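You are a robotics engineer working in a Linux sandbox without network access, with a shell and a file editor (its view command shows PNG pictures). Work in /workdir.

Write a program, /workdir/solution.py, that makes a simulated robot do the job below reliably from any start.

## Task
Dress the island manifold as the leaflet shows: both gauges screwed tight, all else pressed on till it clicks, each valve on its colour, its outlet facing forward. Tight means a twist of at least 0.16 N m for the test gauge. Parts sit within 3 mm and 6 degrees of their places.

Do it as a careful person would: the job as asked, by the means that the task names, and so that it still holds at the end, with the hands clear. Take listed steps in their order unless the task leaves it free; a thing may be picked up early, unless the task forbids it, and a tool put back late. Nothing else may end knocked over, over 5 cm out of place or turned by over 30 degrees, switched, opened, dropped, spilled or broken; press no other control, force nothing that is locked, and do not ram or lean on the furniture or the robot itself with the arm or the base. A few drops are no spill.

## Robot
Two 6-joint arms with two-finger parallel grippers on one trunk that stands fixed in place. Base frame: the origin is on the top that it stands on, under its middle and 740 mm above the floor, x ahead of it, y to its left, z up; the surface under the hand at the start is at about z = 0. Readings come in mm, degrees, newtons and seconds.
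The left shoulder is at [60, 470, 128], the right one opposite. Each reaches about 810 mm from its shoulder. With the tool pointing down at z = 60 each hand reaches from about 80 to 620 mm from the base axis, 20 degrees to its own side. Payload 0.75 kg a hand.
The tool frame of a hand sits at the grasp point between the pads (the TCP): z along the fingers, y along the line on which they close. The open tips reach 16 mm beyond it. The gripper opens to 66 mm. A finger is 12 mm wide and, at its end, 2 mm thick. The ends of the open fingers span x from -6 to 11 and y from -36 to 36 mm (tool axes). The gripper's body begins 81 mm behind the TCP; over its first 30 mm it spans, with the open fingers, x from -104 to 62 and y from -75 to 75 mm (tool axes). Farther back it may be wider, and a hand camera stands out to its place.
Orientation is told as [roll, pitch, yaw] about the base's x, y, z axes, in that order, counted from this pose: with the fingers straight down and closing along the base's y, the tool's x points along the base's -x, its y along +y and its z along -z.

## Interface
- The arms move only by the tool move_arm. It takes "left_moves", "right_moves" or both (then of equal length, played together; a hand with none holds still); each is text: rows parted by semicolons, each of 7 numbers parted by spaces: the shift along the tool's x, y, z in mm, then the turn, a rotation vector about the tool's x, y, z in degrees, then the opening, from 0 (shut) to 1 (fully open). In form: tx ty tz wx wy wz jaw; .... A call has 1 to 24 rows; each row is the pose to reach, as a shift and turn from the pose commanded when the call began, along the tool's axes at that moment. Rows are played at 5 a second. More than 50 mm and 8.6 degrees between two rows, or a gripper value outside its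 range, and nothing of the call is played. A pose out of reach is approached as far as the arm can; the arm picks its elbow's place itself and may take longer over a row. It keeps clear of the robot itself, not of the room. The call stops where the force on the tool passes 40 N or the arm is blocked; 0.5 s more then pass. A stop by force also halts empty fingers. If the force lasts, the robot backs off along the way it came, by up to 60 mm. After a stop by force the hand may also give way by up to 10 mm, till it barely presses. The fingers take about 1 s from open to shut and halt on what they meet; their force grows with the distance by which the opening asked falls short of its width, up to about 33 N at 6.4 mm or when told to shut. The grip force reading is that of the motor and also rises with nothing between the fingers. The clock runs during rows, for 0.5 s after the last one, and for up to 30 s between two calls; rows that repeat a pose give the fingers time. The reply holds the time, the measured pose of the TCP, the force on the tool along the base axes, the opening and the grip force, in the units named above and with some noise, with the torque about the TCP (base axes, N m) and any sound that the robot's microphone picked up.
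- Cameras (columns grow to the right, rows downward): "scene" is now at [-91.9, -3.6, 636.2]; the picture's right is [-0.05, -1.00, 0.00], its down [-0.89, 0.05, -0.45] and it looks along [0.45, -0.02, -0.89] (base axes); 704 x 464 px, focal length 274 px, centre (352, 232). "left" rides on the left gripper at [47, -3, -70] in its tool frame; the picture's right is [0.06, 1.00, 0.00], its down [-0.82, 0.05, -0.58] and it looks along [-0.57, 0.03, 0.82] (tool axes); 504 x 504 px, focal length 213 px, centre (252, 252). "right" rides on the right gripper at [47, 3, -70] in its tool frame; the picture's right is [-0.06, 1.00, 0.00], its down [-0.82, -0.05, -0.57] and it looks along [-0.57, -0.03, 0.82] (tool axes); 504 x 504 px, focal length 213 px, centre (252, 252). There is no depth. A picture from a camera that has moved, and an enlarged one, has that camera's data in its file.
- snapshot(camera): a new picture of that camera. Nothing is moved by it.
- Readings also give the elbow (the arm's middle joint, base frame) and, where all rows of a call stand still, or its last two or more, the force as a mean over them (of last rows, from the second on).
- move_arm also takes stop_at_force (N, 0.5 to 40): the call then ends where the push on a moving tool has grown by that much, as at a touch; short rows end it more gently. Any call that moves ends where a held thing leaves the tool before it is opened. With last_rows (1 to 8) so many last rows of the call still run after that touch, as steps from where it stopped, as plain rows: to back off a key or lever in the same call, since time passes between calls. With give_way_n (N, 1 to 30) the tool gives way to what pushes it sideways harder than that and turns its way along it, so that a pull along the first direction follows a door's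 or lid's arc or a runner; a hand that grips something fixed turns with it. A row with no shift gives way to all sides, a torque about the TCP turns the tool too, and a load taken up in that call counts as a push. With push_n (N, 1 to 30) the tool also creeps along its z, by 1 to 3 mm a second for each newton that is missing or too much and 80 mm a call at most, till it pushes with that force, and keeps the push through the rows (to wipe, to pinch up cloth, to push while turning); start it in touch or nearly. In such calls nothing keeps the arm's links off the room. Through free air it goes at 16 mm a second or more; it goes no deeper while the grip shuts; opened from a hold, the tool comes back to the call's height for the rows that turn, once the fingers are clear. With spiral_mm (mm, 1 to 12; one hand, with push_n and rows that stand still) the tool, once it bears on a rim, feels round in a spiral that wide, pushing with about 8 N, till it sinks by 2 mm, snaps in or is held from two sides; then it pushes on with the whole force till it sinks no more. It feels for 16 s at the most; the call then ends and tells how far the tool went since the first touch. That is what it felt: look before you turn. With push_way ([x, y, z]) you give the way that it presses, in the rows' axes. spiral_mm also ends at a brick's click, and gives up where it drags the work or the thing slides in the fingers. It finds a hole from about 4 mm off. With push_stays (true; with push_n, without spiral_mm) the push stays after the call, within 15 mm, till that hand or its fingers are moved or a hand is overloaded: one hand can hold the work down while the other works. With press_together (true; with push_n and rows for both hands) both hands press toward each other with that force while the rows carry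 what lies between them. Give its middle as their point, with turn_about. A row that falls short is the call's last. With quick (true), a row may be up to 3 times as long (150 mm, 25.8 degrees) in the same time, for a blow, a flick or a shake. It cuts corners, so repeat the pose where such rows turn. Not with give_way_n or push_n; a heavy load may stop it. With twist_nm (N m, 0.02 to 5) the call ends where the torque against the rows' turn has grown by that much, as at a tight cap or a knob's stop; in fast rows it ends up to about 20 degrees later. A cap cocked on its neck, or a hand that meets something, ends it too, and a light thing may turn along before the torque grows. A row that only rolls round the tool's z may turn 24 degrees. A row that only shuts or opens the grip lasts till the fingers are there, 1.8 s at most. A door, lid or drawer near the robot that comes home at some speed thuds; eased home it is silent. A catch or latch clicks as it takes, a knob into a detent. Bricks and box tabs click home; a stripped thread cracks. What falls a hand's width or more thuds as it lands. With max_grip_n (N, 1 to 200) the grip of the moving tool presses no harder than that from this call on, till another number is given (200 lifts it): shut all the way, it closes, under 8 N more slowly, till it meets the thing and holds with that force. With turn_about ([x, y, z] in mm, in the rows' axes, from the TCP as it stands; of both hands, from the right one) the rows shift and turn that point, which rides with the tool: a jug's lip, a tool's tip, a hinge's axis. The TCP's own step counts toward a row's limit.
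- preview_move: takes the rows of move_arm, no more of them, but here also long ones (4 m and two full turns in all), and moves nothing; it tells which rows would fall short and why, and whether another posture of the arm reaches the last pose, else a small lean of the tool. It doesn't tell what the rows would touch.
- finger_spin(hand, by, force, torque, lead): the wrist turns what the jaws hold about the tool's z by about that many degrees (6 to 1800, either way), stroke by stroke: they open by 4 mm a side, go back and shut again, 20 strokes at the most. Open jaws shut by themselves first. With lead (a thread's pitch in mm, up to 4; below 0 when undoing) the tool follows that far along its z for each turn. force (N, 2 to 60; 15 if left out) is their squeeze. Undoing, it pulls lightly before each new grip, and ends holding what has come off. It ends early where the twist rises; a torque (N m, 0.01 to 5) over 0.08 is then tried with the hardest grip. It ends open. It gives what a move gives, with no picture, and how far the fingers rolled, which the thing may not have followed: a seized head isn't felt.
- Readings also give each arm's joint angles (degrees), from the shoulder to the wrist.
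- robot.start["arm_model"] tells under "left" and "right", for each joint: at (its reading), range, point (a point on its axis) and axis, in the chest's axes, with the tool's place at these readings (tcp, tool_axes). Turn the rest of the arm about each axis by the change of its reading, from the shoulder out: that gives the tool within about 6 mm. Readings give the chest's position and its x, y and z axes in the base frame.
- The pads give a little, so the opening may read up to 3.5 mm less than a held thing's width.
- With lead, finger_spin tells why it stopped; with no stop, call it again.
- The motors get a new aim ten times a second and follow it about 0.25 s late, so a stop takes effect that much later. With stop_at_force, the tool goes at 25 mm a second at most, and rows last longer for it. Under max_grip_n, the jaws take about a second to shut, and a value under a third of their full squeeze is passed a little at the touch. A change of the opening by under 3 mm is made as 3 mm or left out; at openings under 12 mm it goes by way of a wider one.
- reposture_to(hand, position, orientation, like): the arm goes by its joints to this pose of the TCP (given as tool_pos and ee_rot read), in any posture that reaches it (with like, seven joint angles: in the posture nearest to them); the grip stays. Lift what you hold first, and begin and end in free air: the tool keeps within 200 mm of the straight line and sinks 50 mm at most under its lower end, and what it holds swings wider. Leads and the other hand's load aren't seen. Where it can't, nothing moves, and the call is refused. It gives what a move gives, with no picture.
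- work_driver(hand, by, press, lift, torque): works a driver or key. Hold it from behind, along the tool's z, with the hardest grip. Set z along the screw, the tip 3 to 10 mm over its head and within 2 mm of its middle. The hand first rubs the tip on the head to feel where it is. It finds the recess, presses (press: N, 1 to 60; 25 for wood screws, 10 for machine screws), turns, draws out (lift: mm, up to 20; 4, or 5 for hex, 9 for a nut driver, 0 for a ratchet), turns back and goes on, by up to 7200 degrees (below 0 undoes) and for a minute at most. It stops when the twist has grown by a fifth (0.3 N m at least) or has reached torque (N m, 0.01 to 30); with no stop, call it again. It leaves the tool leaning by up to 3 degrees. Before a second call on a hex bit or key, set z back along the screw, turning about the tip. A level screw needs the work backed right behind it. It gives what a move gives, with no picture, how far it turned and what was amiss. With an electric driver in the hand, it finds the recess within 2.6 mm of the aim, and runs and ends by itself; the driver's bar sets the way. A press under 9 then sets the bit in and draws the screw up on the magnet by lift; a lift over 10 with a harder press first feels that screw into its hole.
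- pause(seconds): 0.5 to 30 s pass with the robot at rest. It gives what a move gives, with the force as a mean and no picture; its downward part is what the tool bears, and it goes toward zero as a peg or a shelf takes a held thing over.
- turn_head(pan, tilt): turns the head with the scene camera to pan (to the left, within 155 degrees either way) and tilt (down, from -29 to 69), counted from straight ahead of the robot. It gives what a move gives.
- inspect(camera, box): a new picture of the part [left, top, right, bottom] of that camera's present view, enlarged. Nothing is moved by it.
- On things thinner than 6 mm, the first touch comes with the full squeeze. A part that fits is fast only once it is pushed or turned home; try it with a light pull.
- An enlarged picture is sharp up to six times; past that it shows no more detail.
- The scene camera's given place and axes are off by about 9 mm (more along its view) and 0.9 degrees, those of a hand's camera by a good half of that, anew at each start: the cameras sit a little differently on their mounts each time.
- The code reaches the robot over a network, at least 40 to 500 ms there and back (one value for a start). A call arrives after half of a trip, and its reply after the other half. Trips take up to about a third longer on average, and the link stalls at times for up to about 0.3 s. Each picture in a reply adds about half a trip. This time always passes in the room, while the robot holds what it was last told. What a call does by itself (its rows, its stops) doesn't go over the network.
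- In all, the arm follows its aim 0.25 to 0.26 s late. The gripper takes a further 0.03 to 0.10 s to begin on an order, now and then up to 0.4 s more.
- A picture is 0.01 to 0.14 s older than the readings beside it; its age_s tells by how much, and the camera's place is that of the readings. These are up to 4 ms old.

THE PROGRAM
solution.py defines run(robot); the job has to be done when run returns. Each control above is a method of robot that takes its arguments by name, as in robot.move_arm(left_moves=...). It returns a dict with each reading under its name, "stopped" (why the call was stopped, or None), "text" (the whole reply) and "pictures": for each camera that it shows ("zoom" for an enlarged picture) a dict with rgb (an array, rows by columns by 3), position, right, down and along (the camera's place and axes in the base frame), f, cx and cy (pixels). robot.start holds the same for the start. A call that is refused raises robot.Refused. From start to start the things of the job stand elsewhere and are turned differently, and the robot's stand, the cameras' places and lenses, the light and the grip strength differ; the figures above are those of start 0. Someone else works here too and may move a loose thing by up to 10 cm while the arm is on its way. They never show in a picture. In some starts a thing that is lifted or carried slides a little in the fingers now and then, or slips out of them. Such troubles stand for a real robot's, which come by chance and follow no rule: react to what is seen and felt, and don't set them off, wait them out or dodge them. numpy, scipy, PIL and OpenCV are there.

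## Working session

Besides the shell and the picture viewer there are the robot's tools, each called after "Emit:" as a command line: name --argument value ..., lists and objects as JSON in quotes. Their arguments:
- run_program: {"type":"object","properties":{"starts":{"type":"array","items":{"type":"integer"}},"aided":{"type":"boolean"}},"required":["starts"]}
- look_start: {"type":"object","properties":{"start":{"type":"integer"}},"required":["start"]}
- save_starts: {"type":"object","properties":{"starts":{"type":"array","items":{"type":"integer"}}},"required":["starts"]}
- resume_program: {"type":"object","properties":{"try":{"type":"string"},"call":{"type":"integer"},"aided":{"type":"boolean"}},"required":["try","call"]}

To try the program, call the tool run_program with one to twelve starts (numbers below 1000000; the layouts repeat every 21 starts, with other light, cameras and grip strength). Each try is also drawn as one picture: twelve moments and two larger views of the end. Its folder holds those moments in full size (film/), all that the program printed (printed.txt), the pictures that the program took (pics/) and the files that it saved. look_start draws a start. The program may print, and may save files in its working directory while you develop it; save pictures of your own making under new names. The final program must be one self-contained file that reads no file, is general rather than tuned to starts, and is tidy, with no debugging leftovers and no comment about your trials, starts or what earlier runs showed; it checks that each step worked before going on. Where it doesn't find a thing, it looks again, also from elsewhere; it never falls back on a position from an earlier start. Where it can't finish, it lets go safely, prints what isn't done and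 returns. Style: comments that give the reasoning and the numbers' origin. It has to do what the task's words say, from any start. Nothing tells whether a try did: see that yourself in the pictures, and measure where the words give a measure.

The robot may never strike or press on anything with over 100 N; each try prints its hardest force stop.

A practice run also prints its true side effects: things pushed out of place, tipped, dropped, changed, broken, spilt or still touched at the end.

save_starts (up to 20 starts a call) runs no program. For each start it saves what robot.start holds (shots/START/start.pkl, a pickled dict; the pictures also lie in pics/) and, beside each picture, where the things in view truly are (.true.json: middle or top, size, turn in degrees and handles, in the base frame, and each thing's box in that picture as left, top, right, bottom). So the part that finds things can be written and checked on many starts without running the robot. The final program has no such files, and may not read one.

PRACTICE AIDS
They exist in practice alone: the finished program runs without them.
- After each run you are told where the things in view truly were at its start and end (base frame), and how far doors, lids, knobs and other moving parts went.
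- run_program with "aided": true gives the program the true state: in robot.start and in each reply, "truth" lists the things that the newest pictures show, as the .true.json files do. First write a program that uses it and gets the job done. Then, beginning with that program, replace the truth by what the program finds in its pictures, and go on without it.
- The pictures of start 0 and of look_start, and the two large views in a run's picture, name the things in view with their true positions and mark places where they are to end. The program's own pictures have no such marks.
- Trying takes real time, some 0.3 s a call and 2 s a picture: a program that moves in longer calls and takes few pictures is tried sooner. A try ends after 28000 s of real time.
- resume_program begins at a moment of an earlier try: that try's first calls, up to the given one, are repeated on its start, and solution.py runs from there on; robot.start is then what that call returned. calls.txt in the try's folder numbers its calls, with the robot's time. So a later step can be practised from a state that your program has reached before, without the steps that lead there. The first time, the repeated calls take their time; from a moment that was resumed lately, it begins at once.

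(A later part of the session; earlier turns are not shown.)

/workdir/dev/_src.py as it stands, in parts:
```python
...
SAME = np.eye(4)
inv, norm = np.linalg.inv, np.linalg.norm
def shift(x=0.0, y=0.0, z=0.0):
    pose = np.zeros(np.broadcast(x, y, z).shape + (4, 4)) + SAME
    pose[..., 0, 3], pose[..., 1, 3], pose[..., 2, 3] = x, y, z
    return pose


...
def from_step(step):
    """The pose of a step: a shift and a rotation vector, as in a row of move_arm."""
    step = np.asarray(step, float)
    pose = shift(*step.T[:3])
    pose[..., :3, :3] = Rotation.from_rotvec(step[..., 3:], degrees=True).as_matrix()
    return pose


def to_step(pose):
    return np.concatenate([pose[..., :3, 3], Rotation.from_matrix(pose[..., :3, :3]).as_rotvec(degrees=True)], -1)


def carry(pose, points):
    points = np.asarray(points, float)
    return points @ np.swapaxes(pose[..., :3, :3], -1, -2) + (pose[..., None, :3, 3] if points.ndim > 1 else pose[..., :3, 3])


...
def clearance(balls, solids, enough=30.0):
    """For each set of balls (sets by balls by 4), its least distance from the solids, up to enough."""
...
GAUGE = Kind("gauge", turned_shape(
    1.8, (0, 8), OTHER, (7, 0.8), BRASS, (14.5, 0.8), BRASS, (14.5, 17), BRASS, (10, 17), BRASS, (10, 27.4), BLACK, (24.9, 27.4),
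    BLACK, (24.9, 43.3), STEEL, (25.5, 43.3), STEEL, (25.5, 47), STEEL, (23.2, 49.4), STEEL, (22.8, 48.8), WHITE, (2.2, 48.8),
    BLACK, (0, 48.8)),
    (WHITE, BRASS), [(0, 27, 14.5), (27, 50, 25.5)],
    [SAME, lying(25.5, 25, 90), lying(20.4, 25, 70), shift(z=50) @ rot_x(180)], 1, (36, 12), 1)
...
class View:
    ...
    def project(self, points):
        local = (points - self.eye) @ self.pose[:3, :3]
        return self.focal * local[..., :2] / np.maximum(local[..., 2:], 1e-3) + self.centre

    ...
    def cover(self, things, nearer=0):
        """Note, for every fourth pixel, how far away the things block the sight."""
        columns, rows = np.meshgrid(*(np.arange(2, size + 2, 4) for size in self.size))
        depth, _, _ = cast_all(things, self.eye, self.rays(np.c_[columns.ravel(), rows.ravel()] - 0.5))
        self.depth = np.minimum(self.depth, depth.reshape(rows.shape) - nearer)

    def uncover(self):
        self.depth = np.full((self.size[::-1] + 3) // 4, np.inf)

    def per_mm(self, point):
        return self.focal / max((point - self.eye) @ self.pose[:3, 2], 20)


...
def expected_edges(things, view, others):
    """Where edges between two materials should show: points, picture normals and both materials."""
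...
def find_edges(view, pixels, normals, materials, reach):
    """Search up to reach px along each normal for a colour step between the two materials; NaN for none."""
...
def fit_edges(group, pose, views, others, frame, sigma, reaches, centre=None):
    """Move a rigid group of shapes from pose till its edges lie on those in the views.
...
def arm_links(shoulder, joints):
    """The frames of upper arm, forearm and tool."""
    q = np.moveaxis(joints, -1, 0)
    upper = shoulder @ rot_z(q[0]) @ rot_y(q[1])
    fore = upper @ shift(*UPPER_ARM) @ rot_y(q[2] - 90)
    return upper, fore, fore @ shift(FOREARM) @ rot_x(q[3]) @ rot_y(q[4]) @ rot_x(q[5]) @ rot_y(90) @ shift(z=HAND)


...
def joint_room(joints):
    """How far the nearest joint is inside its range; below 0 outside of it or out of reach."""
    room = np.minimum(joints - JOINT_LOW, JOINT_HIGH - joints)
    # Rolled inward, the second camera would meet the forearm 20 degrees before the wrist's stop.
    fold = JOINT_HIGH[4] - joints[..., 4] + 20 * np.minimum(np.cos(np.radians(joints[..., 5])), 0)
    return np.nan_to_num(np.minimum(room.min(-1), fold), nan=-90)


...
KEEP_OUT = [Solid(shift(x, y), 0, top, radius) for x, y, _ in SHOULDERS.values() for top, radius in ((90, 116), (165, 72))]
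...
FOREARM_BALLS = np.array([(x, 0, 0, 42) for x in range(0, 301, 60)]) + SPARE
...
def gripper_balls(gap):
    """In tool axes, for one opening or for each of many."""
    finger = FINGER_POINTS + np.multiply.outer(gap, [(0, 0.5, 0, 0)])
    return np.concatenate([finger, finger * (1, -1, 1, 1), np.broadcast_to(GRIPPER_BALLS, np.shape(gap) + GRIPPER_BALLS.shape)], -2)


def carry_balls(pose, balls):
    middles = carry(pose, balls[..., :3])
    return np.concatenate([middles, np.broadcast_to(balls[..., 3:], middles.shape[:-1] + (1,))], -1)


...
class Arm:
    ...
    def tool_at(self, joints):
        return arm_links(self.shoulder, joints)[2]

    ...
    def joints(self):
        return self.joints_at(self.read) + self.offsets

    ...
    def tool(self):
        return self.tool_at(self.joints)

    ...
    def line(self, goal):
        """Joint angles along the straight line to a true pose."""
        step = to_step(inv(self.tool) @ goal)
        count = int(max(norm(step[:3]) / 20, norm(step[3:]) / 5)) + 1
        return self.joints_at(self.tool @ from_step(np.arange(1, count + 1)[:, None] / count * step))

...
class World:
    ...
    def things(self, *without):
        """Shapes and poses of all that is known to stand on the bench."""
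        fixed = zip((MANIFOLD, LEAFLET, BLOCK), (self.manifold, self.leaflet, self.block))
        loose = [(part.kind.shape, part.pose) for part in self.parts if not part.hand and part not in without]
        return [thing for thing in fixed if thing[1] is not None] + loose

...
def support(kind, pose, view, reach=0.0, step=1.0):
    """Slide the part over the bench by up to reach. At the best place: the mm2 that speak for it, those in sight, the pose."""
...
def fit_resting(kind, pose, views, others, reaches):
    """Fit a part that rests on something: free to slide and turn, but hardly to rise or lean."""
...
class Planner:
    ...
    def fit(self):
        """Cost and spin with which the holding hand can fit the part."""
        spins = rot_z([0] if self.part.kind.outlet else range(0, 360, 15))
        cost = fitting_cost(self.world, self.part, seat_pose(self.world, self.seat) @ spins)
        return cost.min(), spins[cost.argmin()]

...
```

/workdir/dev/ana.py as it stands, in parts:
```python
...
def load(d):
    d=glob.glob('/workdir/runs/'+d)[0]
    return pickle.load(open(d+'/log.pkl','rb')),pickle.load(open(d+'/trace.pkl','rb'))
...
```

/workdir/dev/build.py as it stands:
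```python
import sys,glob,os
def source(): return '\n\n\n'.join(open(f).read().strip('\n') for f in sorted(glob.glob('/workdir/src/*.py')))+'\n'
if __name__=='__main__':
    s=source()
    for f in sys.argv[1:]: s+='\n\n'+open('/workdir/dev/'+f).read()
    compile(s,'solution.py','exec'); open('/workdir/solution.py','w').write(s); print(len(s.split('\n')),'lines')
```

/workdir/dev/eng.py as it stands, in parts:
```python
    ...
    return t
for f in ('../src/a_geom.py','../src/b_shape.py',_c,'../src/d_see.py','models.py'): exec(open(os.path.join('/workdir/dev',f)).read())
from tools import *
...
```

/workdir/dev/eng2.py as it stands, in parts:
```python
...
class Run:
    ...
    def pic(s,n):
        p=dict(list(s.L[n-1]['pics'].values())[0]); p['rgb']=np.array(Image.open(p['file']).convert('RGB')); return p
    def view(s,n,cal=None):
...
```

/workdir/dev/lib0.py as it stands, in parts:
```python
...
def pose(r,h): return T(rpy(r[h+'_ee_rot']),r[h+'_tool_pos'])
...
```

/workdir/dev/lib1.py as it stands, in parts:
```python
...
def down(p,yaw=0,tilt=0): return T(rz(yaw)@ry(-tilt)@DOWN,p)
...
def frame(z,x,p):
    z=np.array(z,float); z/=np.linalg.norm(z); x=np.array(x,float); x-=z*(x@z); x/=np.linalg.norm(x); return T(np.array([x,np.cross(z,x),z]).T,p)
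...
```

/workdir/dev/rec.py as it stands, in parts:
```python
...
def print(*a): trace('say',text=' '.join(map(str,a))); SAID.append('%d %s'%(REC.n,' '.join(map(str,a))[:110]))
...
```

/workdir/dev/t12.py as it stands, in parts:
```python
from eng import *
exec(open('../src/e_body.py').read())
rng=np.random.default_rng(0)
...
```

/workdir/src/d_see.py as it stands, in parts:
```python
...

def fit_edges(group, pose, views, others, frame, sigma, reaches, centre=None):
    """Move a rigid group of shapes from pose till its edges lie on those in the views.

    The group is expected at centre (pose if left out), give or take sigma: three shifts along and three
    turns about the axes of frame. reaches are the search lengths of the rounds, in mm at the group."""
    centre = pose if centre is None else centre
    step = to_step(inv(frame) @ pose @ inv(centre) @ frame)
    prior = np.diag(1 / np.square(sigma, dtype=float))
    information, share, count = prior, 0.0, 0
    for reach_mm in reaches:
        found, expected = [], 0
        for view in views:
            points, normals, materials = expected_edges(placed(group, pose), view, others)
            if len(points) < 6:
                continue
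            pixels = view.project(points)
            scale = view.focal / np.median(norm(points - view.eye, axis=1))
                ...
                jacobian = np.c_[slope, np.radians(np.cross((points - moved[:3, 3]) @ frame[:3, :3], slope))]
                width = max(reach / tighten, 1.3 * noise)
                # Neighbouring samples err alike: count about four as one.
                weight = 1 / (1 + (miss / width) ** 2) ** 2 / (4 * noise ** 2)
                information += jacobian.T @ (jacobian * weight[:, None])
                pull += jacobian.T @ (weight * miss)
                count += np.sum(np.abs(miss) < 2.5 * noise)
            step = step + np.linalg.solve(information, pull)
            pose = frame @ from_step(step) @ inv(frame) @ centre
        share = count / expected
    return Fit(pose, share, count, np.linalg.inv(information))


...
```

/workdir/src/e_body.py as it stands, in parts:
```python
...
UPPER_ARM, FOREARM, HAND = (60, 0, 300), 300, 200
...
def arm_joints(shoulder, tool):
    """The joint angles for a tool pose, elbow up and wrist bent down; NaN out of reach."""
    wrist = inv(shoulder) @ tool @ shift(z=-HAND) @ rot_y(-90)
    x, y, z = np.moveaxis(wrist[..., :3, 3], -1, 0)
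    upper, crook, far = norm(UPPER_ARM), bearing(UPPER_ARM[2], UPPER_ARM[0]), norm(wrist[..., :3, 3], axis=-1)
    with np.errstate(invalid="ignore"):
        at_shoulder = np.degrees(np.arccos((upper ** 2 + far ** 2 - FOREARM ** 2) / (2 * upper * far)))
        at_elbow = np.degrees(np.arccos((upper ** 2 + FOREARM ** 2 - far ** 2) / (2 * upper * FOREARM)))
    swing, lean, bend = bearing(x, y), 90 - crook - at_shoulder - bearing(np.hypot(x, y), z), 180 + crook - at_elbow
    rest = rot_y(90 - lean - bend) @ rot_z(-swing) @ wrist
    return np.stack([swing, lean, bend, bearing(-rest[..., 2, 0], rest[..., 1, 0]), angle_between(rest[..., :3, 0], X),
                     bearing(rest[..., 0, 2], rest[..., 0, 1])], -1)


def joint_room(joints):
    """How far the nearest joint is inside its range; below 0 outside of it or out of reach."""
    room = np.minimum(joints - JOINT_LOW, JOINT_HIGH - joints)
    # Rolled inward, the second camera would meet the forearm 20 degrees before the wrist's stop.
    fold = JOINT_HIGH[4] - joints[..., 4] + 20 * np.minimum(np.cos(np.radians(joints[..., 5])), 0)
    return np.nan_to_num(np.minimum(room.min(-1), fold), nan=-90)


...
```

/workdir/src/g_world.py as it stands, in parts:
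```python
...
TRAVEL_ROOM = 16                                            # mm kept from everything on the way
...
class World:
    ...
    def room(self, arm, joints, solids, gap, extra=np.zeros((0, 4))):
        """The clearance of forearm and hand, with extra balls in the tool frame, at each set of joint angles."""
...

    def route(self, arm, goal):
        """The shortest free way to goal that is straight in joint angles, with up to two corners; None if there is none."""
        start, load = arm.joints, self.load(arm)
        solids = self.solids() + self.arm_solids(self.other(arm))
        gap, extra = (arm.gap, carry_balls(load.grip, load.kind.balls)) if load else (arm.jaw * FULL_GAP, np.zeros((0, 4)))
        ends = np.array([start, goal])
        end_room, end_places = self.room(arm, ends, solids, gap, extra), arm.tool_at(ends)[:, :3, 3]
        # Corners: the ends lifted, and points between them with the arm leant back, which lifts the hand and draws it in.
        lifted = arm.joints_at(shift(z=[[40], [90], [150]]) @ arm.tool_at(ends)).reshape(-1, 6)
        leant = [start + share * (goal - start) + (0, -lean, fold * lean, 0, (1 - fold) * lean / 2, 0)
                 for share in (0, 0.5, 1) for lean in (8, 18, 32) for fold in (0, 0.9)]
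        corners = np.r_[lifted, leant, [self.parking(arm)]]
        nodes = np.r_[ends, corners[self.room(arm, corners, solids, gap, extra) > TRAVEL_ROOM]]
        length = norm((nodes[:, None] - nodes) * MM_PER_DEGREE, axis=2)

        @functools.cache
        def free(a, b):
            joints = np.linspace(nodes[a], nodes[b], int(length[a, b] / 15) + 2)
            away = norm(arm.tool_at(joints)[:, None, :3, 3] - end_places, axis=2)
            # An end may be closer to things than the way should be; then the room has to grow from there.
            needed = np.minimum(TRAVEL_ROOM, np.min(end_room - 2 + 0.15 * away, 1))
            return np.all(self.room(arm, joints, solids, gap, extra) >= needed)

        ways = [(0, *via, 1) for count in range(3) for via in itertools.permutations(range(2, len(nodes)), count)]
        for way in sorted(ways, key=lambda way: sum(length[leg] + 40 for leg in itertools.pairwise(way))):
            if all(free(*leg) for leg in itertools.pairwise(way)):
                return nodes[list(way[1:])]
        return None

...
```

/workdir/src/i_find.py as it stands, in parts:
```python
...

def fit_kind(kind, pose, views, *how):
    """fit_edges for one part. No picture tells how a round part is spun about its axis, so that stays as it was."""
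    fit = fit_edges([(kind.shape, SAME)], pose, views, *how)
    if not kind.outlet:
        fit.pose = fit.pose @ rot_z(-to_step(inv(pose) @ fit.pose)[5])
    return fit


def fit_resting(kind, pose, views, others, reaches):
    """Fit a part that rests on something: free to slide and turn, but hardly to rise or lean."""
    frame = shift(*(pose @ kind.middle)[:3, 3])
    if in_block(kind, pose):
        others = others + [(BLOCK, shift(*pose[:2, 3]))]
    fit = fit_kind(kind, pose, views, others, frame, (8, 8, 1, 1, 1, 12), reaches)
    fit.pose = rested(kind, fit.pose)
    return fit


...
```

View /workdir/pics/a.png

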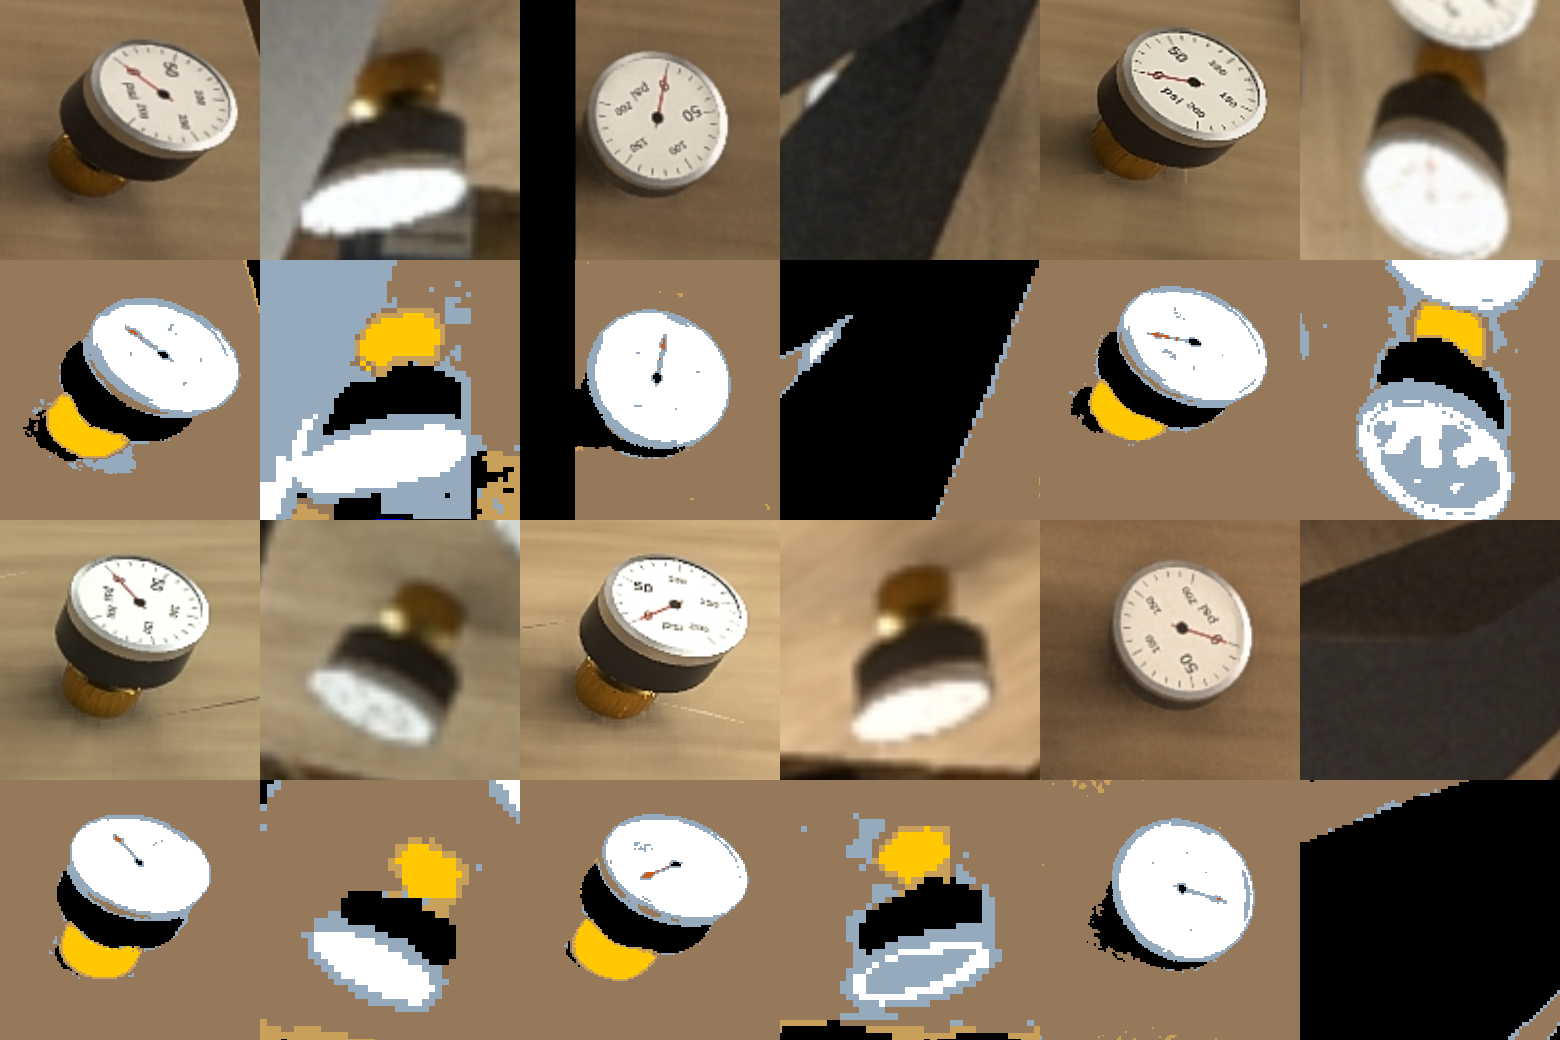

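```bash
cd /workdir/dev; export OMP_NUM_THREADS=1 OPENBLAS_NUM_THREADS=1; python3 - <<'E'
import ana,numpy as np,collections,glob,os
D=collections.defaultdict(list)
for d in sorted(glob.glob('/workdir/runs/028_*')):
    r=os.path.basename(d); L,T=ana.load(r); o=[]
    for t in T:
        if t['tag']=='locate':
            D[t['kind'].split()[-1]].append((t['ev'],t['share'],t['count']))
            if t['kind']=='gauge' or t['share']<.4: o.append('%d:%s %.2f/%.2f/%d'%(t['n'],t['kind'][:6],t['ev'],t['share'],t['count']))
    print(r,' | '.join(o[:9]))
for k,v in D.items(): print(k,len(v),np.percentile(v,[2,10,50],axis=0).T.round(2).tolist())
E
```

```text
028_start21 48:gauge 0.98/0.62/131 | 52:gauge 0.92/0.76/138 | 68:gauge 0.98/0.02/4 | 78:gauge 1.00/0.68/148 | 82:gauge 0.96/0.48/82 | 132:gauge 0.90/0.22/46 | 136:gauge 0.90/0.32/66 | 140:gauge 0.84/0.78/142 | 157:gauge -0.76/0.00/0
028_start22 
028_start23 49:gauge 0.87/0.62/116 | 54:gauge 0.89/0.92/182 | 69:gauge 0.99/0.76/155 | 73:gauge 0.86/0.79/144 | 125:gauge 0.87/0.52/100 | 129:gauge 0.90/0.86/172 | 147:gauge 0.95/0.78/163 | 151:gauge 0.93/0.78/141 | 314:arrest 0.38/0.27/36
028_start28 48:gauge 0.99/0.25/53 | 58:gauge 0.98/0.23/50 | 101:gauge 0.98/0.68/146 | 105:gauge 0.99/0.56/97 | 119:gauge 0.98/0.34/72 | 123:gauge 0.89/0.68/118 | 222:gauge 0.99/0.02/5 | 232:gauge 0.98/0.18/39 | 279:gauge 0.98/0.07/16
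028_start29 48:gauge -0.72/0.00/0 | 51:gauge 1.00/0.63/130 | 56:gauge 0.98/0.77/136 | 70:gauge 0.97/0.63/132 | 74:gauge 0.96/0.66/118 | 124:gauge 0.99/0.67/143 | 128:gauge 0.93/0.68/120 | 144:gauge 0.99/0.64/138 | 149:gauge 0.84/0.70/125
028_start30 67:gauge 0.96/0.74/154 | 72:gauge 0.90/0.66/107 | 90:gauge 0.99/0.73/155 | 94:gauge 0.95/0.64/116 | 158:gauge 0.99/0.55/124 | 164:gauge 0.86/0.29/48 | 178:gauge 0.99/0.52/117 | 187:gauge 0.96/0.75/156 | 191:gauge 0.87/0.75/125
028_start31 49:gauge 0.96/0.97/181 | 53:gauge 0.94/0.94/183 | 69:gauge 0.97/0.36/74 | 73:gauge 0.91/0.65/119 | 125:gauge 0.98/0.71/154 | 129:gauge 0.93/0.72/123
028_start32 71:gauge 1.00/0.15/31 | 81:gauge 0.99/0.23/49 | 123:gauge 0.97/0.35/78 | 128:gauge 0.95/0.08/14 | 176:gauge 0.97/0.25/56 | 230:gauge 0.98/0.14/29 | 240:gauge 0.98/0.06/14 | 282:gauge 0.97/0.27/55 | 324:gauge 0.99/0.35/78
028_start33 48:gauge 0.99/0.76/165 | 54:gauge 0.97/0.74/134 | 70:gauge 0.99/0.29/61 | 80:gauge 0.97/0.63/135 | 84:gauge 0.96/0.32/56 | 131:gauge 0.97/0.23/48 | 144:gauge 0.96/0.55/116 | 153:gauge 0.98/0.28/59 | 207:gauge 0.98/0.14/30
028_start34 49:gauge 0.99/0.71/144 | 54:gauge 0.92/0.43/71 | 68:gauge 0.99/0.76/169 | 75:gauge 0.94/0.54/91 | 125:gauge 0.94/0.75/153 | 129:gauge 0.90/0.72/121 | 145:gauge 0.99/0.13/28 | 155:gauge 0.99/0.66/138 | 160:gauge 0.93/0.26/44
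028_start35 48:gauge 0.95/0.69/133 | 52:gauge 0.89/0.55/100 | 67:gauge 0.99/0.73/150 | 72:gauge 0.98/0.78/137 | 125:gauge 0.90/0.72/142 | 130:gauge 0.93/0.02/4 | 136:gauge 0.92/0.47/91 | 141:gauge 0.96/0.04/7 | 197:gauge 0.93/0.63/125
028_start36 49:gauge 0.97/0.59/126 | 53:gauge 0.91/0.39/70 | 68:gauge 0.95/0.40/88 | 76:gauge 0.97/0.40/87 | 86:gauge 0.98/0.56/124 | 92:gauge 0.98/0.52/86 | 145:gauge 0.98/0.72/152 | 149:gauge 0.94/0.63/114 | 165:gauge 0.98/0.36/76
gauge 249 [[0.82, 0.9, 0.97], [0.02, 0.06, 0.3], [4.0, 12.0, 61.0]]
pipe 44 [[0.51, 0.55, 0.7], [0.69, 0.74, 0.84], [52.3, 57.0, 77.5]]
cap 23 [[-0.28, 0.65, 0.83], [0.16, 0.51, 0.84], [11.88, 34.2, 51.0]]
arrester 56 [[0.24, 0.36, 0.64], [0.28, 0.59, 0.83], [36.0, 67.0, 179.0]]
valve 121 [[0.55, 0.62, 0.79], [0.6, 0.73, 0.85], [127.4, 141.0, 185.0]]
handwheel 109 [[0.87, 0.9, 0.96], [0.79, 0.9, 0.96], [88.48, 97.0, 123.0]]
```

```bash
cd /workdir/dev; export OMP_NUM_THREADS=1 OPENBLAS_NUM_THREADS=1; cat > t34.py <<'E'
from eng2 import *
def crop(v,shape,pose,others,half=45,size=390,reach=4):
    c=v.project(carry(pose,shape.middle)); h=half*v.per_mm(pose[:3,3]); k=size/(2*h)
    im=cv2.warpAffine(v.rgb,np.array([[k,0,-k*(c[0]-h)],[0,k,-k*(c[1]-h)]]),(size,size),flags=cv2.INTER_CUBIC)
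    P,n,m=expected_edges([(shape,pose)],v,others); u=v.project(P); o=find_edges(v,u,n,m,int(np.ceil(reach*v.per_mm(pose[:3,3])))) if len(P) else []
    for a,b,nn in zip(u,o,n):
        p=lambda a:tuple(((a-c+h)*k*16).astype(int).tolist())
        cv2.circle(im,p(a),22,(0,255,0) if abs(b)<1.3 else ((255,0,255) if np.isfinite(b) else (0,255,255)),-1,cv2.LINE_AA,4)
        if abs(b)>=1.3: cv2.line(im,p(a),p(a+b*nn),(255,0,255),1,cv2.LINE_AA,4)
    return im
def save(ims,n=4):
    while len(ims)%n: ims.append(0*ims[0])
    Image.fromarray(np.concatenate([np.concatenate(ims[i:i+n],1) for i in range(0,len(ims),n)])).save('/workdir/pics/a.png')
if __name__=='__main__':
    ims=[]
    for r,n in [('028_start21',68),('028_start21',132),('028_start32',71),('028_start35',130)]:
        R=Run(r); v=R.view(n); w=v.w; t=[t for t in R.T if t['tag']=='locate' and t['n']==n][0]
        part=min(w.loose,key=lambda p:norm(p.pose-t['before']))
        v.uncover(); v.cover(v.screens); v.cover(w.things(),-12)
        s=support(part.kind,part.pose,v,14,2); fit=fit_resting(part.kind,s[2],[v],w.things(part),(4,2,1.2))
        print(part.pose[:3,3],s[2][:3,3],fit.pose[:3,3],fit.share)
        ims+=[crop(v,GAUGE.shape,s[2],w.things(part)),crop(v,GAUGE.shape,fit.pose,w.things(part))]
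    save(ims)
E
python3 t34.py
```

```text
[139.76  25.82   0.  ] [139.76  25.82   0.  ] [141.15  26.79   0.  ] 0.01818181818181818
[ 497.35 -444.62    0.  ] [ 499.35 -442.62    0.  ] [ 499.  -443.1    0. ] 0.22330097087378642
[ 82.53 -96.98   0.  ] [ 84.53 -98.98   0.  ] [  84.35 -100.14    0.  ] 0.14691943127962084
[ 400.02 -348.55    0.  ] [ 402.02 -352.55    0.  ] [ 400.25 -349.38    0.  ] 0.020512820512820513
```

View /workdir/pics/a.png

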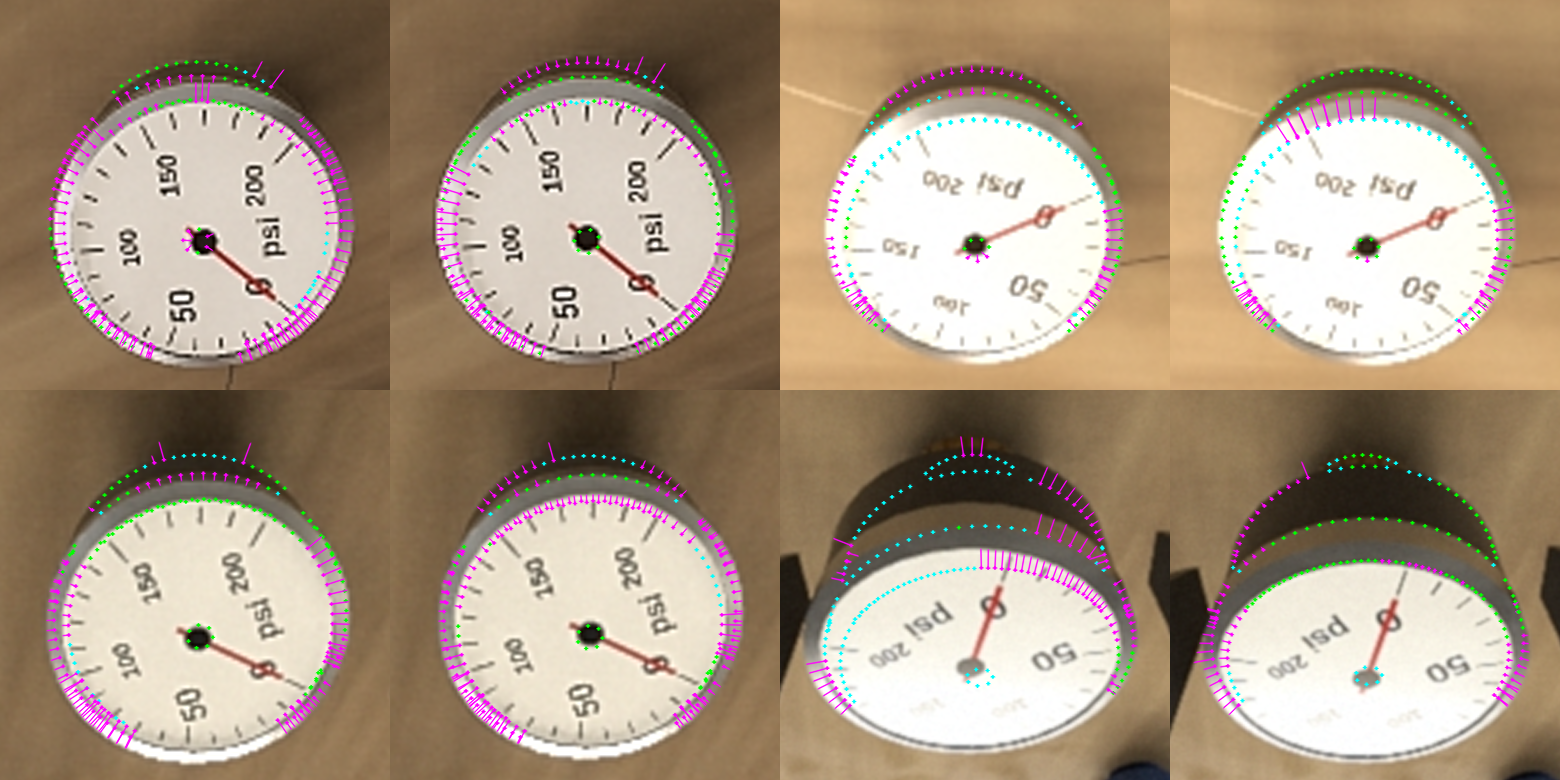

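```bash
cd /workdir/dev; export OMP_NUM_THREADS=1 OPENBLAS_NUM_THREADS=1; cat > t35.py <<'E'
from t34 import *
for r,n in [('028_start21',68),('028_start35',130)]:
    R=Run(r); v=R.view(n); w=v.w; t=[t for t in R.T if t['tag']=='locate' and t['n']==n][0]
    part=min(w.loose,key=lambda p:norm(p.pose-t['before']))
    v.uncover(); v.cover(v.screens); v.cover(w.things(),-12)
    s=support(part.kind,part.pose,v,14,2); pose=s[2]; frame=shift(*(pose@GAUGE.middle)[:3,3])
    for re in [(4,),(4,2),(4,2,1.2)]:
        f=fit_edges([(GAUGE.shape,SAME)],pose,[v],w.things(part),frame,(8,8,1,1,1,12),re)
        print(re,f.share,f.count,to_step(inv(frame)@f.pose@inv(pose)@frame),f.doubt)
E
python3 t35.py
```

```text
(4,) 0.027522935779816515 6 [ 1.12  1.29 -0.06  0.22 -0.04 -7.97] [0.72 0.55 0.99 0.97 0.98 3.78]
(4, 2) 0.13004484304932734 29 [ 1.48  0.89  0.22 -0.04 -0.04 -9.33] [0.61 0.55 0.97 0.97 0.97 5.76]
(4, 2, 1.2) 0.01818181818181818 4 [ 1.39  0.97  0.05 -0.01 -0.03 -4.19] [0.96 0.73 0.99 0.99 0.99 6.04]
(4,) 0.6923076923076923 135 [-2.37  4.42  2.8  -0.23 -0.4   5.36] [ 0.14  0.19  0.24  0.29  0.33 10.3 ]
(4, 2) 0.02127659574468085 4 [-1.89  2.73  0.29  0.29 -0.03  6.49] [0.55 1.03 0.92 0.75 0.92 6.62]
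(4, 2, 1.2) 0.020512820512820513 4 [-1.77  3.16  0.02  0.17 -0.1  -0.95] [0.68 1.1  0.95 0.81 0.96 8.08]
```

```bash
cd /workdir/src; cat > ../dev/ed.py <<'E'
def sub(p,a,b):
    p='/workdir/src/'+p; s=open(p).read(); assert s.count(a)==1,(p,a,s.count(a)); open(p,'w').write(s.replace(a,b))
def between(p,a,b,new):
    p='/workdir/src/'+p; s=open(p).read(); assert s.count(a)==1,(p,a,s.count(a)); i=s.index(a); j=s.index(b,i) if b else len(s); open(p,'w').write(s[:i]+new+s[j:])
E
cd ../dev; export OMP_NUM_THREADS=1 OPENBLAS_NUM_THREADS=1; python3 - <<'E'
from ed import *
between('d_see.py','def fit_edges(','    information, share, count = prior, 0.0, 0','''def fit_edges(group, pose, views, others, frame, sigma, reaches, spin=True):
    """Move a rigid group of shapes from pose till its edges lie on those in the views.

    sigma is how far it may be off: three shifts along and three turns about the axes of frame. reaches are the search
    lengths of the rounds, in mm at the group. Without spin, it isn't turned about its own z."""
    first, step, prior = pose, np.zeros(6), np.diag(1 / np.square(sigma, dtype=float))
    if not spin:
        axis = pose[:3, 2] @ frame[:3, :3]
        prior[3:, 3:] += 1e4 * np.outer(axis, axis)
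''')
sub('d_see.py','pose = frame @ from_step(step) @ inv(frame) @ centre','pose = frame @ from_step(step) @ inv(frame) @ first')
between('i_find.py','def fit_kind(','def fit_resting','''def fit_kind(kind, pose, views, *how):
    """fit_edges for one part. No picture tells how a round part is spun about its axis."""
    return fit_edges([(kind.shape, SAME)], pose, views, *how, spin=bool(kind.outlet))


''')
between('e_body.py','''    with np.errstate(invalid="ignore"):
        at_shoulder''','    swing, lean, bend','''    at_shoulder = np.degrees(np.arccos(np.clip((upper ** 2 + far ** 2 - FOREARM ** 2) / (2 * upper * far), -1, 1)))
    at_elbow = np.degrees(np.arccos(np.clip((upper ** 2 + FOREARM ** 2 - far ** 2) / (2 * upper * FOREARM), -1, 1)))
''')
sub('e_body.py','elbow up and wrist bent down; NaN out of reach.','elbow up and wrist bent down. Out of reach, the elbow comes out straight.')
sub('e_body.py','below 0 outside of it or out of reach.','below 0 outside of it.')
sub('e_body.py','return np.nan_to_num(np.minimum(room.min(-1), fold), nan=-90)','return np.minimum(room.min(-1), fold)')
E
grep -n "centre" ../src/*.py | head; grep -n "def room" -A14 ../src/g_world.py | head -5
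```

```text
../src/d_see.py:22:    centres = BIN_LOW + (np.indices(BIN_COUNT).reshape(3, -1).T + 0.5) * BIN_STEP
../src/d_see.py:23:    density = np.zeros((OTHER + 1, len(centres)))
../src/d_see.py:26:        square = np.sum((centres - mean) @ inv(covariance) * (centres - mean), 1)
../src/d_see.py:48:        self.focal, self.centre = picture["f"], np.array([picture["cx"], picture["cy"]]) - 0.5
../src/d_see.py:60:        return self.focal * local[..., :2] / np.maximum(local[..., 2:], 1e-3) + self.centre
../src/d_see.py:63:        return unit(np.c_[(pixels - self.centre) / self.focal, np.ones(len(pixels))]) @ self.pose[:3, :3].T
../src/k_handle.py:65:    """Shut the fingers on a part that is at pose. They centre it between them."""
119:    def room(self, arm, joints, solids, gap, extra=np.zeros((0, 4))):
120-        """The clearance of forearm and hand, with extra balls in the tool frame, at each set of joint angles."""
121-        room, reached = np.full(len(joints), -99.0), joint_room(joints) > -5
122-        _, fore, tool = arm_links(arm.shoulder, joints[reached])
123-        hand = gripper_balls(np.broadcast_to(gap, len(joints))[reached])
```

```bash
cd /workdir/dev; export OMP_NUM_THREADS=1 OPENBLAS_NUM_THREADS=1; python3 - <<'E'
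from ed import *
between('g_world.py','        room, reached = np.full(len(joints), -99.0)','    def route(','''        _, fore, tool = arm_links(arm.shoulder, joints)
        hand = gripper_balls(np.broadcast_to(gap, len(joints)))
        room = clearance(np.concatenate([carry_balls(fore, FOREARM_BALLS), carry_balls(tool, hand), carry_balls(tool, extra)], 1), solids)
        # The robot goes by its readings, not by true poses, to keep a hand off its own turret.
        near = norm(tool[:, :2, 3] - arm.shoulder[:2, 3], axis=1) < 230
        room[near] = np.minimum(room[near], clearance(carry_balls(arm.tool_at(joints[near] - arm.offsets), hand[near]), KEEP_OUT))
        return room

''')
sub('g_world.py','corners[self.room(arm, corners, solids, gap, extra) > TRAVEL_ROOM]]','corners[(joint_room(corners) > -5) & (self.room(arm, corners, solids, gap, extra) > TRAVEL_ROOM)]]')
E
cat > t36.py <<'E'
# redo all 'locate' fits offline
from t34 import *
import collections
D=collections.defaultdict(list)
for r in sys.argv[1:]:
    R=Run(r); seen=0
    for t in R.T:
        if t['tag']!='locate' or t['ev']<0.1: continue
        if t['kind']=='gauge':
            seen+=1
            if seen>14: continue
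        elif t['share']>0.6: continue
        v=R.view(t['n']); w=v.w; part=min(w.loose,key=lambda p:norm(p.pose-t['before']))
        v.uncover(); v.cover(v.screens); v.cover(w.things(),-12)
        s=support(part.kind,part.pose,v,14,2); fit=fit_resting(part.kind,s[2],[v],w.things(part),(4,2,1.2))
        D[t['kind']].append((t['share'],fit.share))
        if fit.share<.5: print(r,t['n'],t['kind'],'%.2f %.2f -> %.2f'%(t['ev'],t['share'],fit.share),fit.count)
for k,v in D.items(): print(k,len(v),np.percentile(v,[0,10,50],axis=0).T.round(2).tolist())
E
time python3 t36.py 028_start21 028_start23 028_start28 028_start30 028_start32 028_start33 028_start34 028_start35 028_start36
```

```text
028_start21 160 gauge 0.96 0.51 -> 0.47 105
028_start21 164 gauge 1.00 0.15 -> 0.16 28
028_start21 168 gauge 0.95 0.35 -> 0.35 79
028_start21 172 gauge 0.99 0.24 -> 0.23 41
028_start21 219 gauge 0.95 0.42 -> 0.37 82
028_start21 223 gauge 1.00 0.11 -> 0.11 19
028_start23 314 arrester 0.38 0.27 -> 0.26 34
028_start23 324 arrester 0.40 0.27 -> 0.27 36
028_start23 490 arrester 0.44 0.32 -> 0.32 39
028_start30 395 cap 0.70 0.49 -> 0.49 34
028_start34 160 gauge 0.93 0.26 -> 0.47 77
028_start34 220 gauge 0.97 0.05 -> 0.48 80
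028_start36 306 cap 0.95 0.36 -> 0.39 29
gauge 115 [[0.02, 0.08, 0.4], [0.11, 0.54, 0.69]]
arrester 6 [[0.27, 0.27, 0.43], [0.26, 0.26, 0.43]]
yellow valve 3 [[0.53, 0.53, 0.54], [0.53, 0.53, 0.54]]
cap 3 [[0.36, 0.39, 0.49], [0.39, 0.41, 0.49]]
blue handwheel 1 [[0.34, 0.34, 0.34], [0.99, 0.99, 0.99]]
real	0m15.926s
user	0m15.271s
sys	0m0.621s
```

```bash
cd /workdir/dev; export OMP_NUM_THREADS=1 OPENBLAS_NUM_THREADS=1; cat > t37.py <<'E'
from t34 import *
ims=[]
for a in sys.argv[1:]:
    r,n=a.split(':'); n=int(n)
    R=Run(r); v=R.view(n); w=v.w; t=[t for t in R.T if t['tag']=='locate' and t['n']==n][0]
    part=min(w.loose,key=lambda p:norm(p.pose-t['before']))
    v.uncover(); v.cover(v.screens); v.cover(w.things(),-12)
    s=support(part.kind,part.pose,v,14,2); fit=fit_resting(part.kind,s[2],[v],w.things(part),(4,2,1.2))
    print(a,part.pose[:3,3],part.pose[:3,2],fit.pose[:3,3],fit.pose[:3,2],fit.share)
    ims+=[crop(v,part.kind.shape,fit.pose,w.things(part),half=1.3*part.kind.shape.radius,reach=2)]
save(ims)
E
python3 t37.py 028_start21:160 028_start21:164 028_start21:168 028_start21:223 028_start23:314 028_start23:490 028_start30:395 028_start36:306; python3 ana.py 028_start21 143 172 | cut -c1-200
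```

```text
028_start21:160 [ 63.21 -36.55  11.85] [0.77 0.54 0.34] [ 64.99 -35.79  11.85] [0.76 0.55 0.34] 0.47297297297297297
028_start21:164 [ 65.95 -37.62  11.85] [0.73 0.59 0.34] [ 58.52 -44.39  11.85] [0.73 0.59 0.34] 0.16
028_start21:168 [ 63.36 -42.23  11.85] [0.71 0.61 0.34] [ 61.92 -42.15  11.85] [0.71 0.61 0.34] 0.35267857142857145
028_start21:223 [ 63.63 -43.24  11.85] [0.7  0.63 0.34] [ 62.64 -48.34  11.85] [0.69 0.63 0.34] 0.10857142857142857
028_start23:314 [ 223.39 -441.74   14.12] [-0.11  0.99 -0.03] [ 224.77 -448.57   14.12] [-0.12  0.99 -0.03] 0.2595419847328244
028_start23:490 [ 223.65 -441.59   14.12] [-0.11  0.99 -0.03] [ 224.01 -444.11   14.12] [-0.11  0.99 -0.03] 0.3170731707317073
028_start30:395 [ 135.63 -354.84    0.  ] [0. 0. 1.] [ 135.01 -354.76    0.  ] [0. 0. 1.] 0.4927536231884058
028_start36:306 [145.28 -94.97  13.5 ] [0.49 0.87 0.  ] [145.01 -92.63  13.5 ] [0.55 0.83 0.  ] 0.38666666666666666
143 held kind=gauge share=0.61 count=102 grip=[0.9, 0.3, 41.2] before=[0.8, -0.0, 43.4] doubt=[0.1, 0.2, 0.3, 0.5, 0.3, 4.0] tool=[498.3, -443.2, 86.3]
143 do what=set_down kind=gauge place=[498.3, -443.3, 25.0]
147 held kind=gauge share=0.51 count=86 grip=[1.0, 0.3, 41.1] before=[0.9, 0.3, 41.2] doubt=[0.2, 0.2, 0.3, 0.6, 0.4, 4.0] tool=[139.6, 25.2, 72.4]
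149 settle count=0 miss=[-0.2, 0.1, 1.2] tolerance=1.5 trim=[0.0, 0.2, -0.2, -0.1, 0.4, -0.1] turn=[-0.2, -0.2, -0.3]
152 do what=take kind=gauge place=[140.2, 25.6, 25.0]
157 other kind=red valve ev=0.76 shows=1448.59 place=[199.5, 137.7, 12.5]
157 other kind=blue handwheel ev=0.0 shows=0.0 place=[122.4, -91.3, 9.5]
157 locate kind=gauge ev=-0.76 shows=2277.4 share=0.0 count=0 pose=[126.2, 11.6, 0.0] before=[140.2, 25.6, 0.0]
158 do what=take kind=gauge place=[82.4, -23.0, 20.4]
160 other kind=blue handwheel ev=0.88 shows=771.65 place=[122.4, -91.3, 9.5]
160 locate kind=gauge ev=0.96 shows=2277.4 share=0.51 count=114 pose=[65.9, -37.6, 11.8] before=[63.2, -36.5, 11.8]
162 settle count=0 miss=[-0.4, 0.1, -1.0] tolerance=1 trim=[-0.1, 0.0, 0.0, 0.1, 0.1, -0.1] turn=[-0.1, 0.0, -0.2]
163 reached miss=[2.8, -4.8, 1.1, 0.5, 0.4, -0.5] force=[-2.2, 8.9, 3.0]
164 other kind=blue handwheel ev=0.46 shows=18.59 place=[122.4, -91.3, 9.5]
164 locate kind=gauge ev=1.0 shows=2227.35 share=0.15 count=27 pose=[58.6, -44.5, 11.8] before=[65.9, -37.6, 11.8]
166 do what=take kind=gauge place=[81.1, -26.9, 20.4]
168 other kind=blue handwheel ev=0.92 shows=771.65 place=[122.4, -91.3, 9.5]
168 locate kind=gauge ev=0.95 shows=2252.37 share=0.35 count=79 pose=[61.9, -42.1, 11.8] before=[63.4, -42.2, 11.8]
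170 settle count=0 miss=[0.3, -0.1, 0.2] tolerance=1 trim=[-0.1, 0.1, 0.1, 0.4, 0.2, -0.3] turn=[0.2, 0.2, -0.0]
171 reached miss=[-1.0, 1.6, -0.7, -0.3, -0.1, 0.1] force=[-0.8, 3.9, 3.2]
172 other kind=blue handwheel ev=0.72 shows=483.44 place=[122.4, -91.3, 9.5]
172 locate kind=gauge ev=0.99 shows=2227.35 share=0.24 count=42 pose=[65.5, -42.8, 11.8] before=[61.9, -42.1, 11.8]
```

View /workdir/pics/a.png

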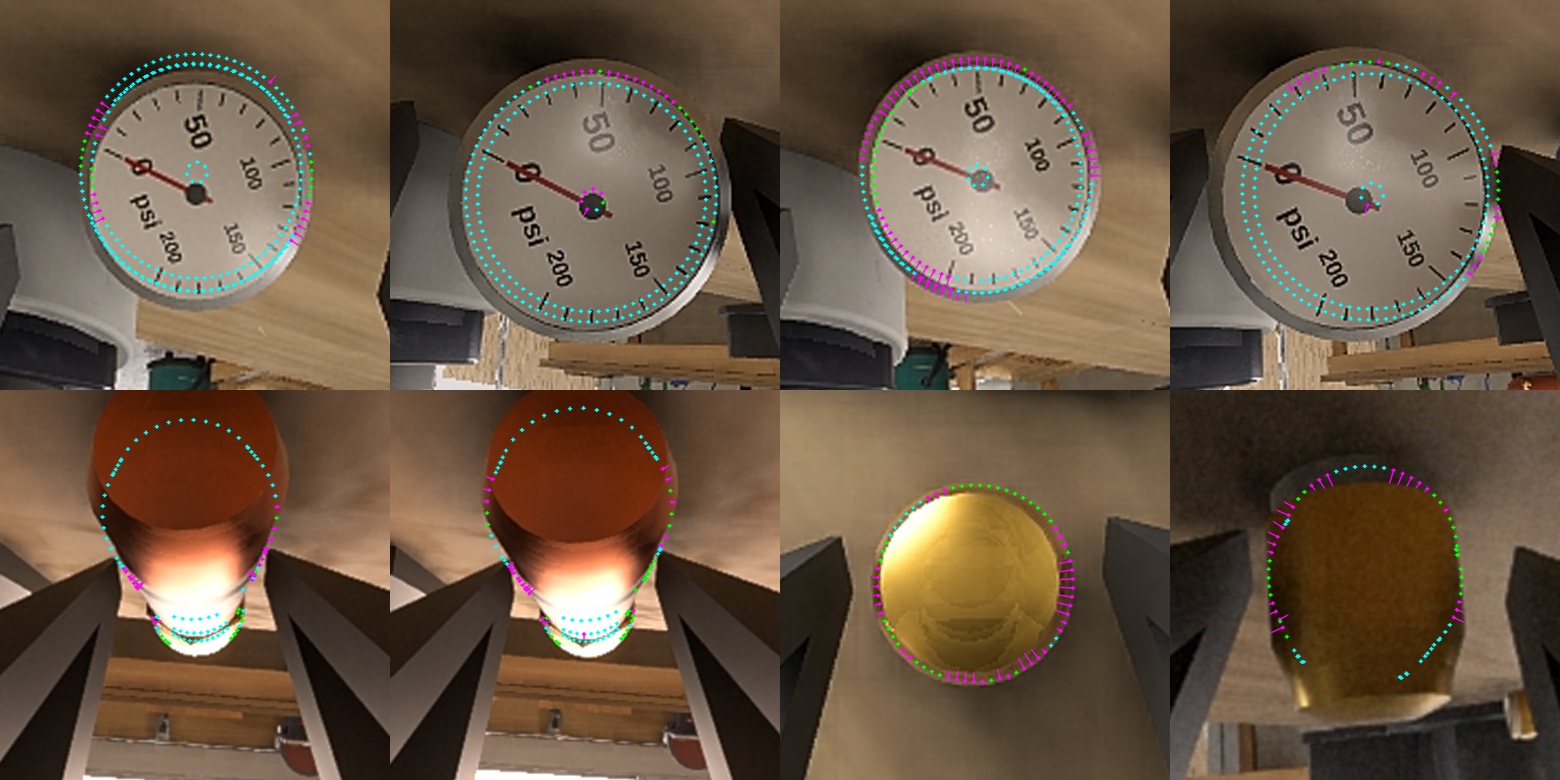

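```bash
cd /workdir/dev; export OMP_NUM_THREADS=1 OPENBLAS_NUM_THREADS=1; cat > pv.py <<'E'
# pv.py RUN:n ... -> sheet of raw pictures
from eng2 import *
ims=[];C={}
for a in sys.argv[1:]:
    r,n=a.split(':'); R=C.get(r) or C.setdefault(r,Run(r)); im=R.pic(int(n))['rgb']; k=min(520/im.shape[1],500/im.shape[0])
    im=cv2.resize(im,None,fx=k,fy=k); c=np.zeros((504,520,3),np.uint8); c[:im.shape[0],:im.shape[1]]=im
    cv2.putText(c,a[4:],(4,16),0,.55,(0,255,255),2); ims.append(c)
while len(ims)%3: ims.append(0*ims[0])
Image.fromarray(np.concatenate([np.concatenate(ims[i:i+3],1) for i in range(0,len(ims),3)])).save('/workdir/pics/a.png')
E
python3 - <<'E'
import ana
L,T=ana.load('028_start21')
for e in L[146:158]: print(e['n'],e['name'],e['stack'][-4:],e.get('stopped'),e.get('right_tool_pos'),e.get('right_force'),e.get('right_finger_gap'),e.get('left_tool_pos'),[l for l in e['text'].split('\n') if 'heard' in l])
E
python3 pv.py 028_start21:147 028_start21:157 028_start21:158
```

```text
147 snapshot ['put_aside', 'g', 'set_down', 'look'] None None None None None []
148 move_arm ['set_down', 'settle', 'creep_to', 'send'] None [145.3, 22.2, 59.6] [-0.8, -1.4, 1.8] 49.5 [360.7, 95.6, 169.3] []
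149 move_arm ['set_down', 'settle', 'creep_to', 'send'] None [145.0, 21.6, 54.1] [0.5, 2.4, 3.5] 49.5 [360.7, 95.6, 169.5] []
150 move_arm ['g', 'set_down', 'advance', 'send'] None [145.3, 22.1, 42.2] [0.1, 1.8, 9.5] 49.5 [360.6, 95.6, 169.6] []
151 move_arm ['set_down', 'let_go', 'set_jaw', 'send'] None [145.0, 22.0, 39.6] [0.3, 1.1, 4.1] 60.4 [360.6, 95.6, 169.6] []
152 move_arm ['withdraw', 'slide', 'follow', 'send'] None [144.6, 21.3, 79.8] [0.2, -0.1, -6.9] 60.4 [360.6, 95.6, 169.7] []
153 move_arm ['park', 'travel', 'follow', 'send'] None [266.0, -502.4, 278.0] [6.6, -0.2, 4.6] 60.4 [360.6, 95.5, 170.0] []
154 reposture_to ['take', 'reach_for', 'travel', 'sync'] None [265.5, -502.4, 277.7] [7.2, 0.3, 4.1] 60.4 [360.5, 95.4, 169.1] []
155 move_arm ['reach_for', 'travel', 'follow', 'send'] None [265.4, -502.4, 277.6] [6.4, 0.3, 3.6] 60.4 [135.7, 21.4, 128.5] []
156 move_arm ['reach_for', 'travel', 'follow', 'send'] None [265.2, -502.4, 277.4] [5.5, 0.4, 3.1] 60.4 [136.5, 21.2, 91.1] []
157 snapshot ['g', 'take', 'reach_for', 'look'] None None None None None []
158 snapshot ['next_move', 'next_move', 'look_again', 'look'] None None None None None []
```

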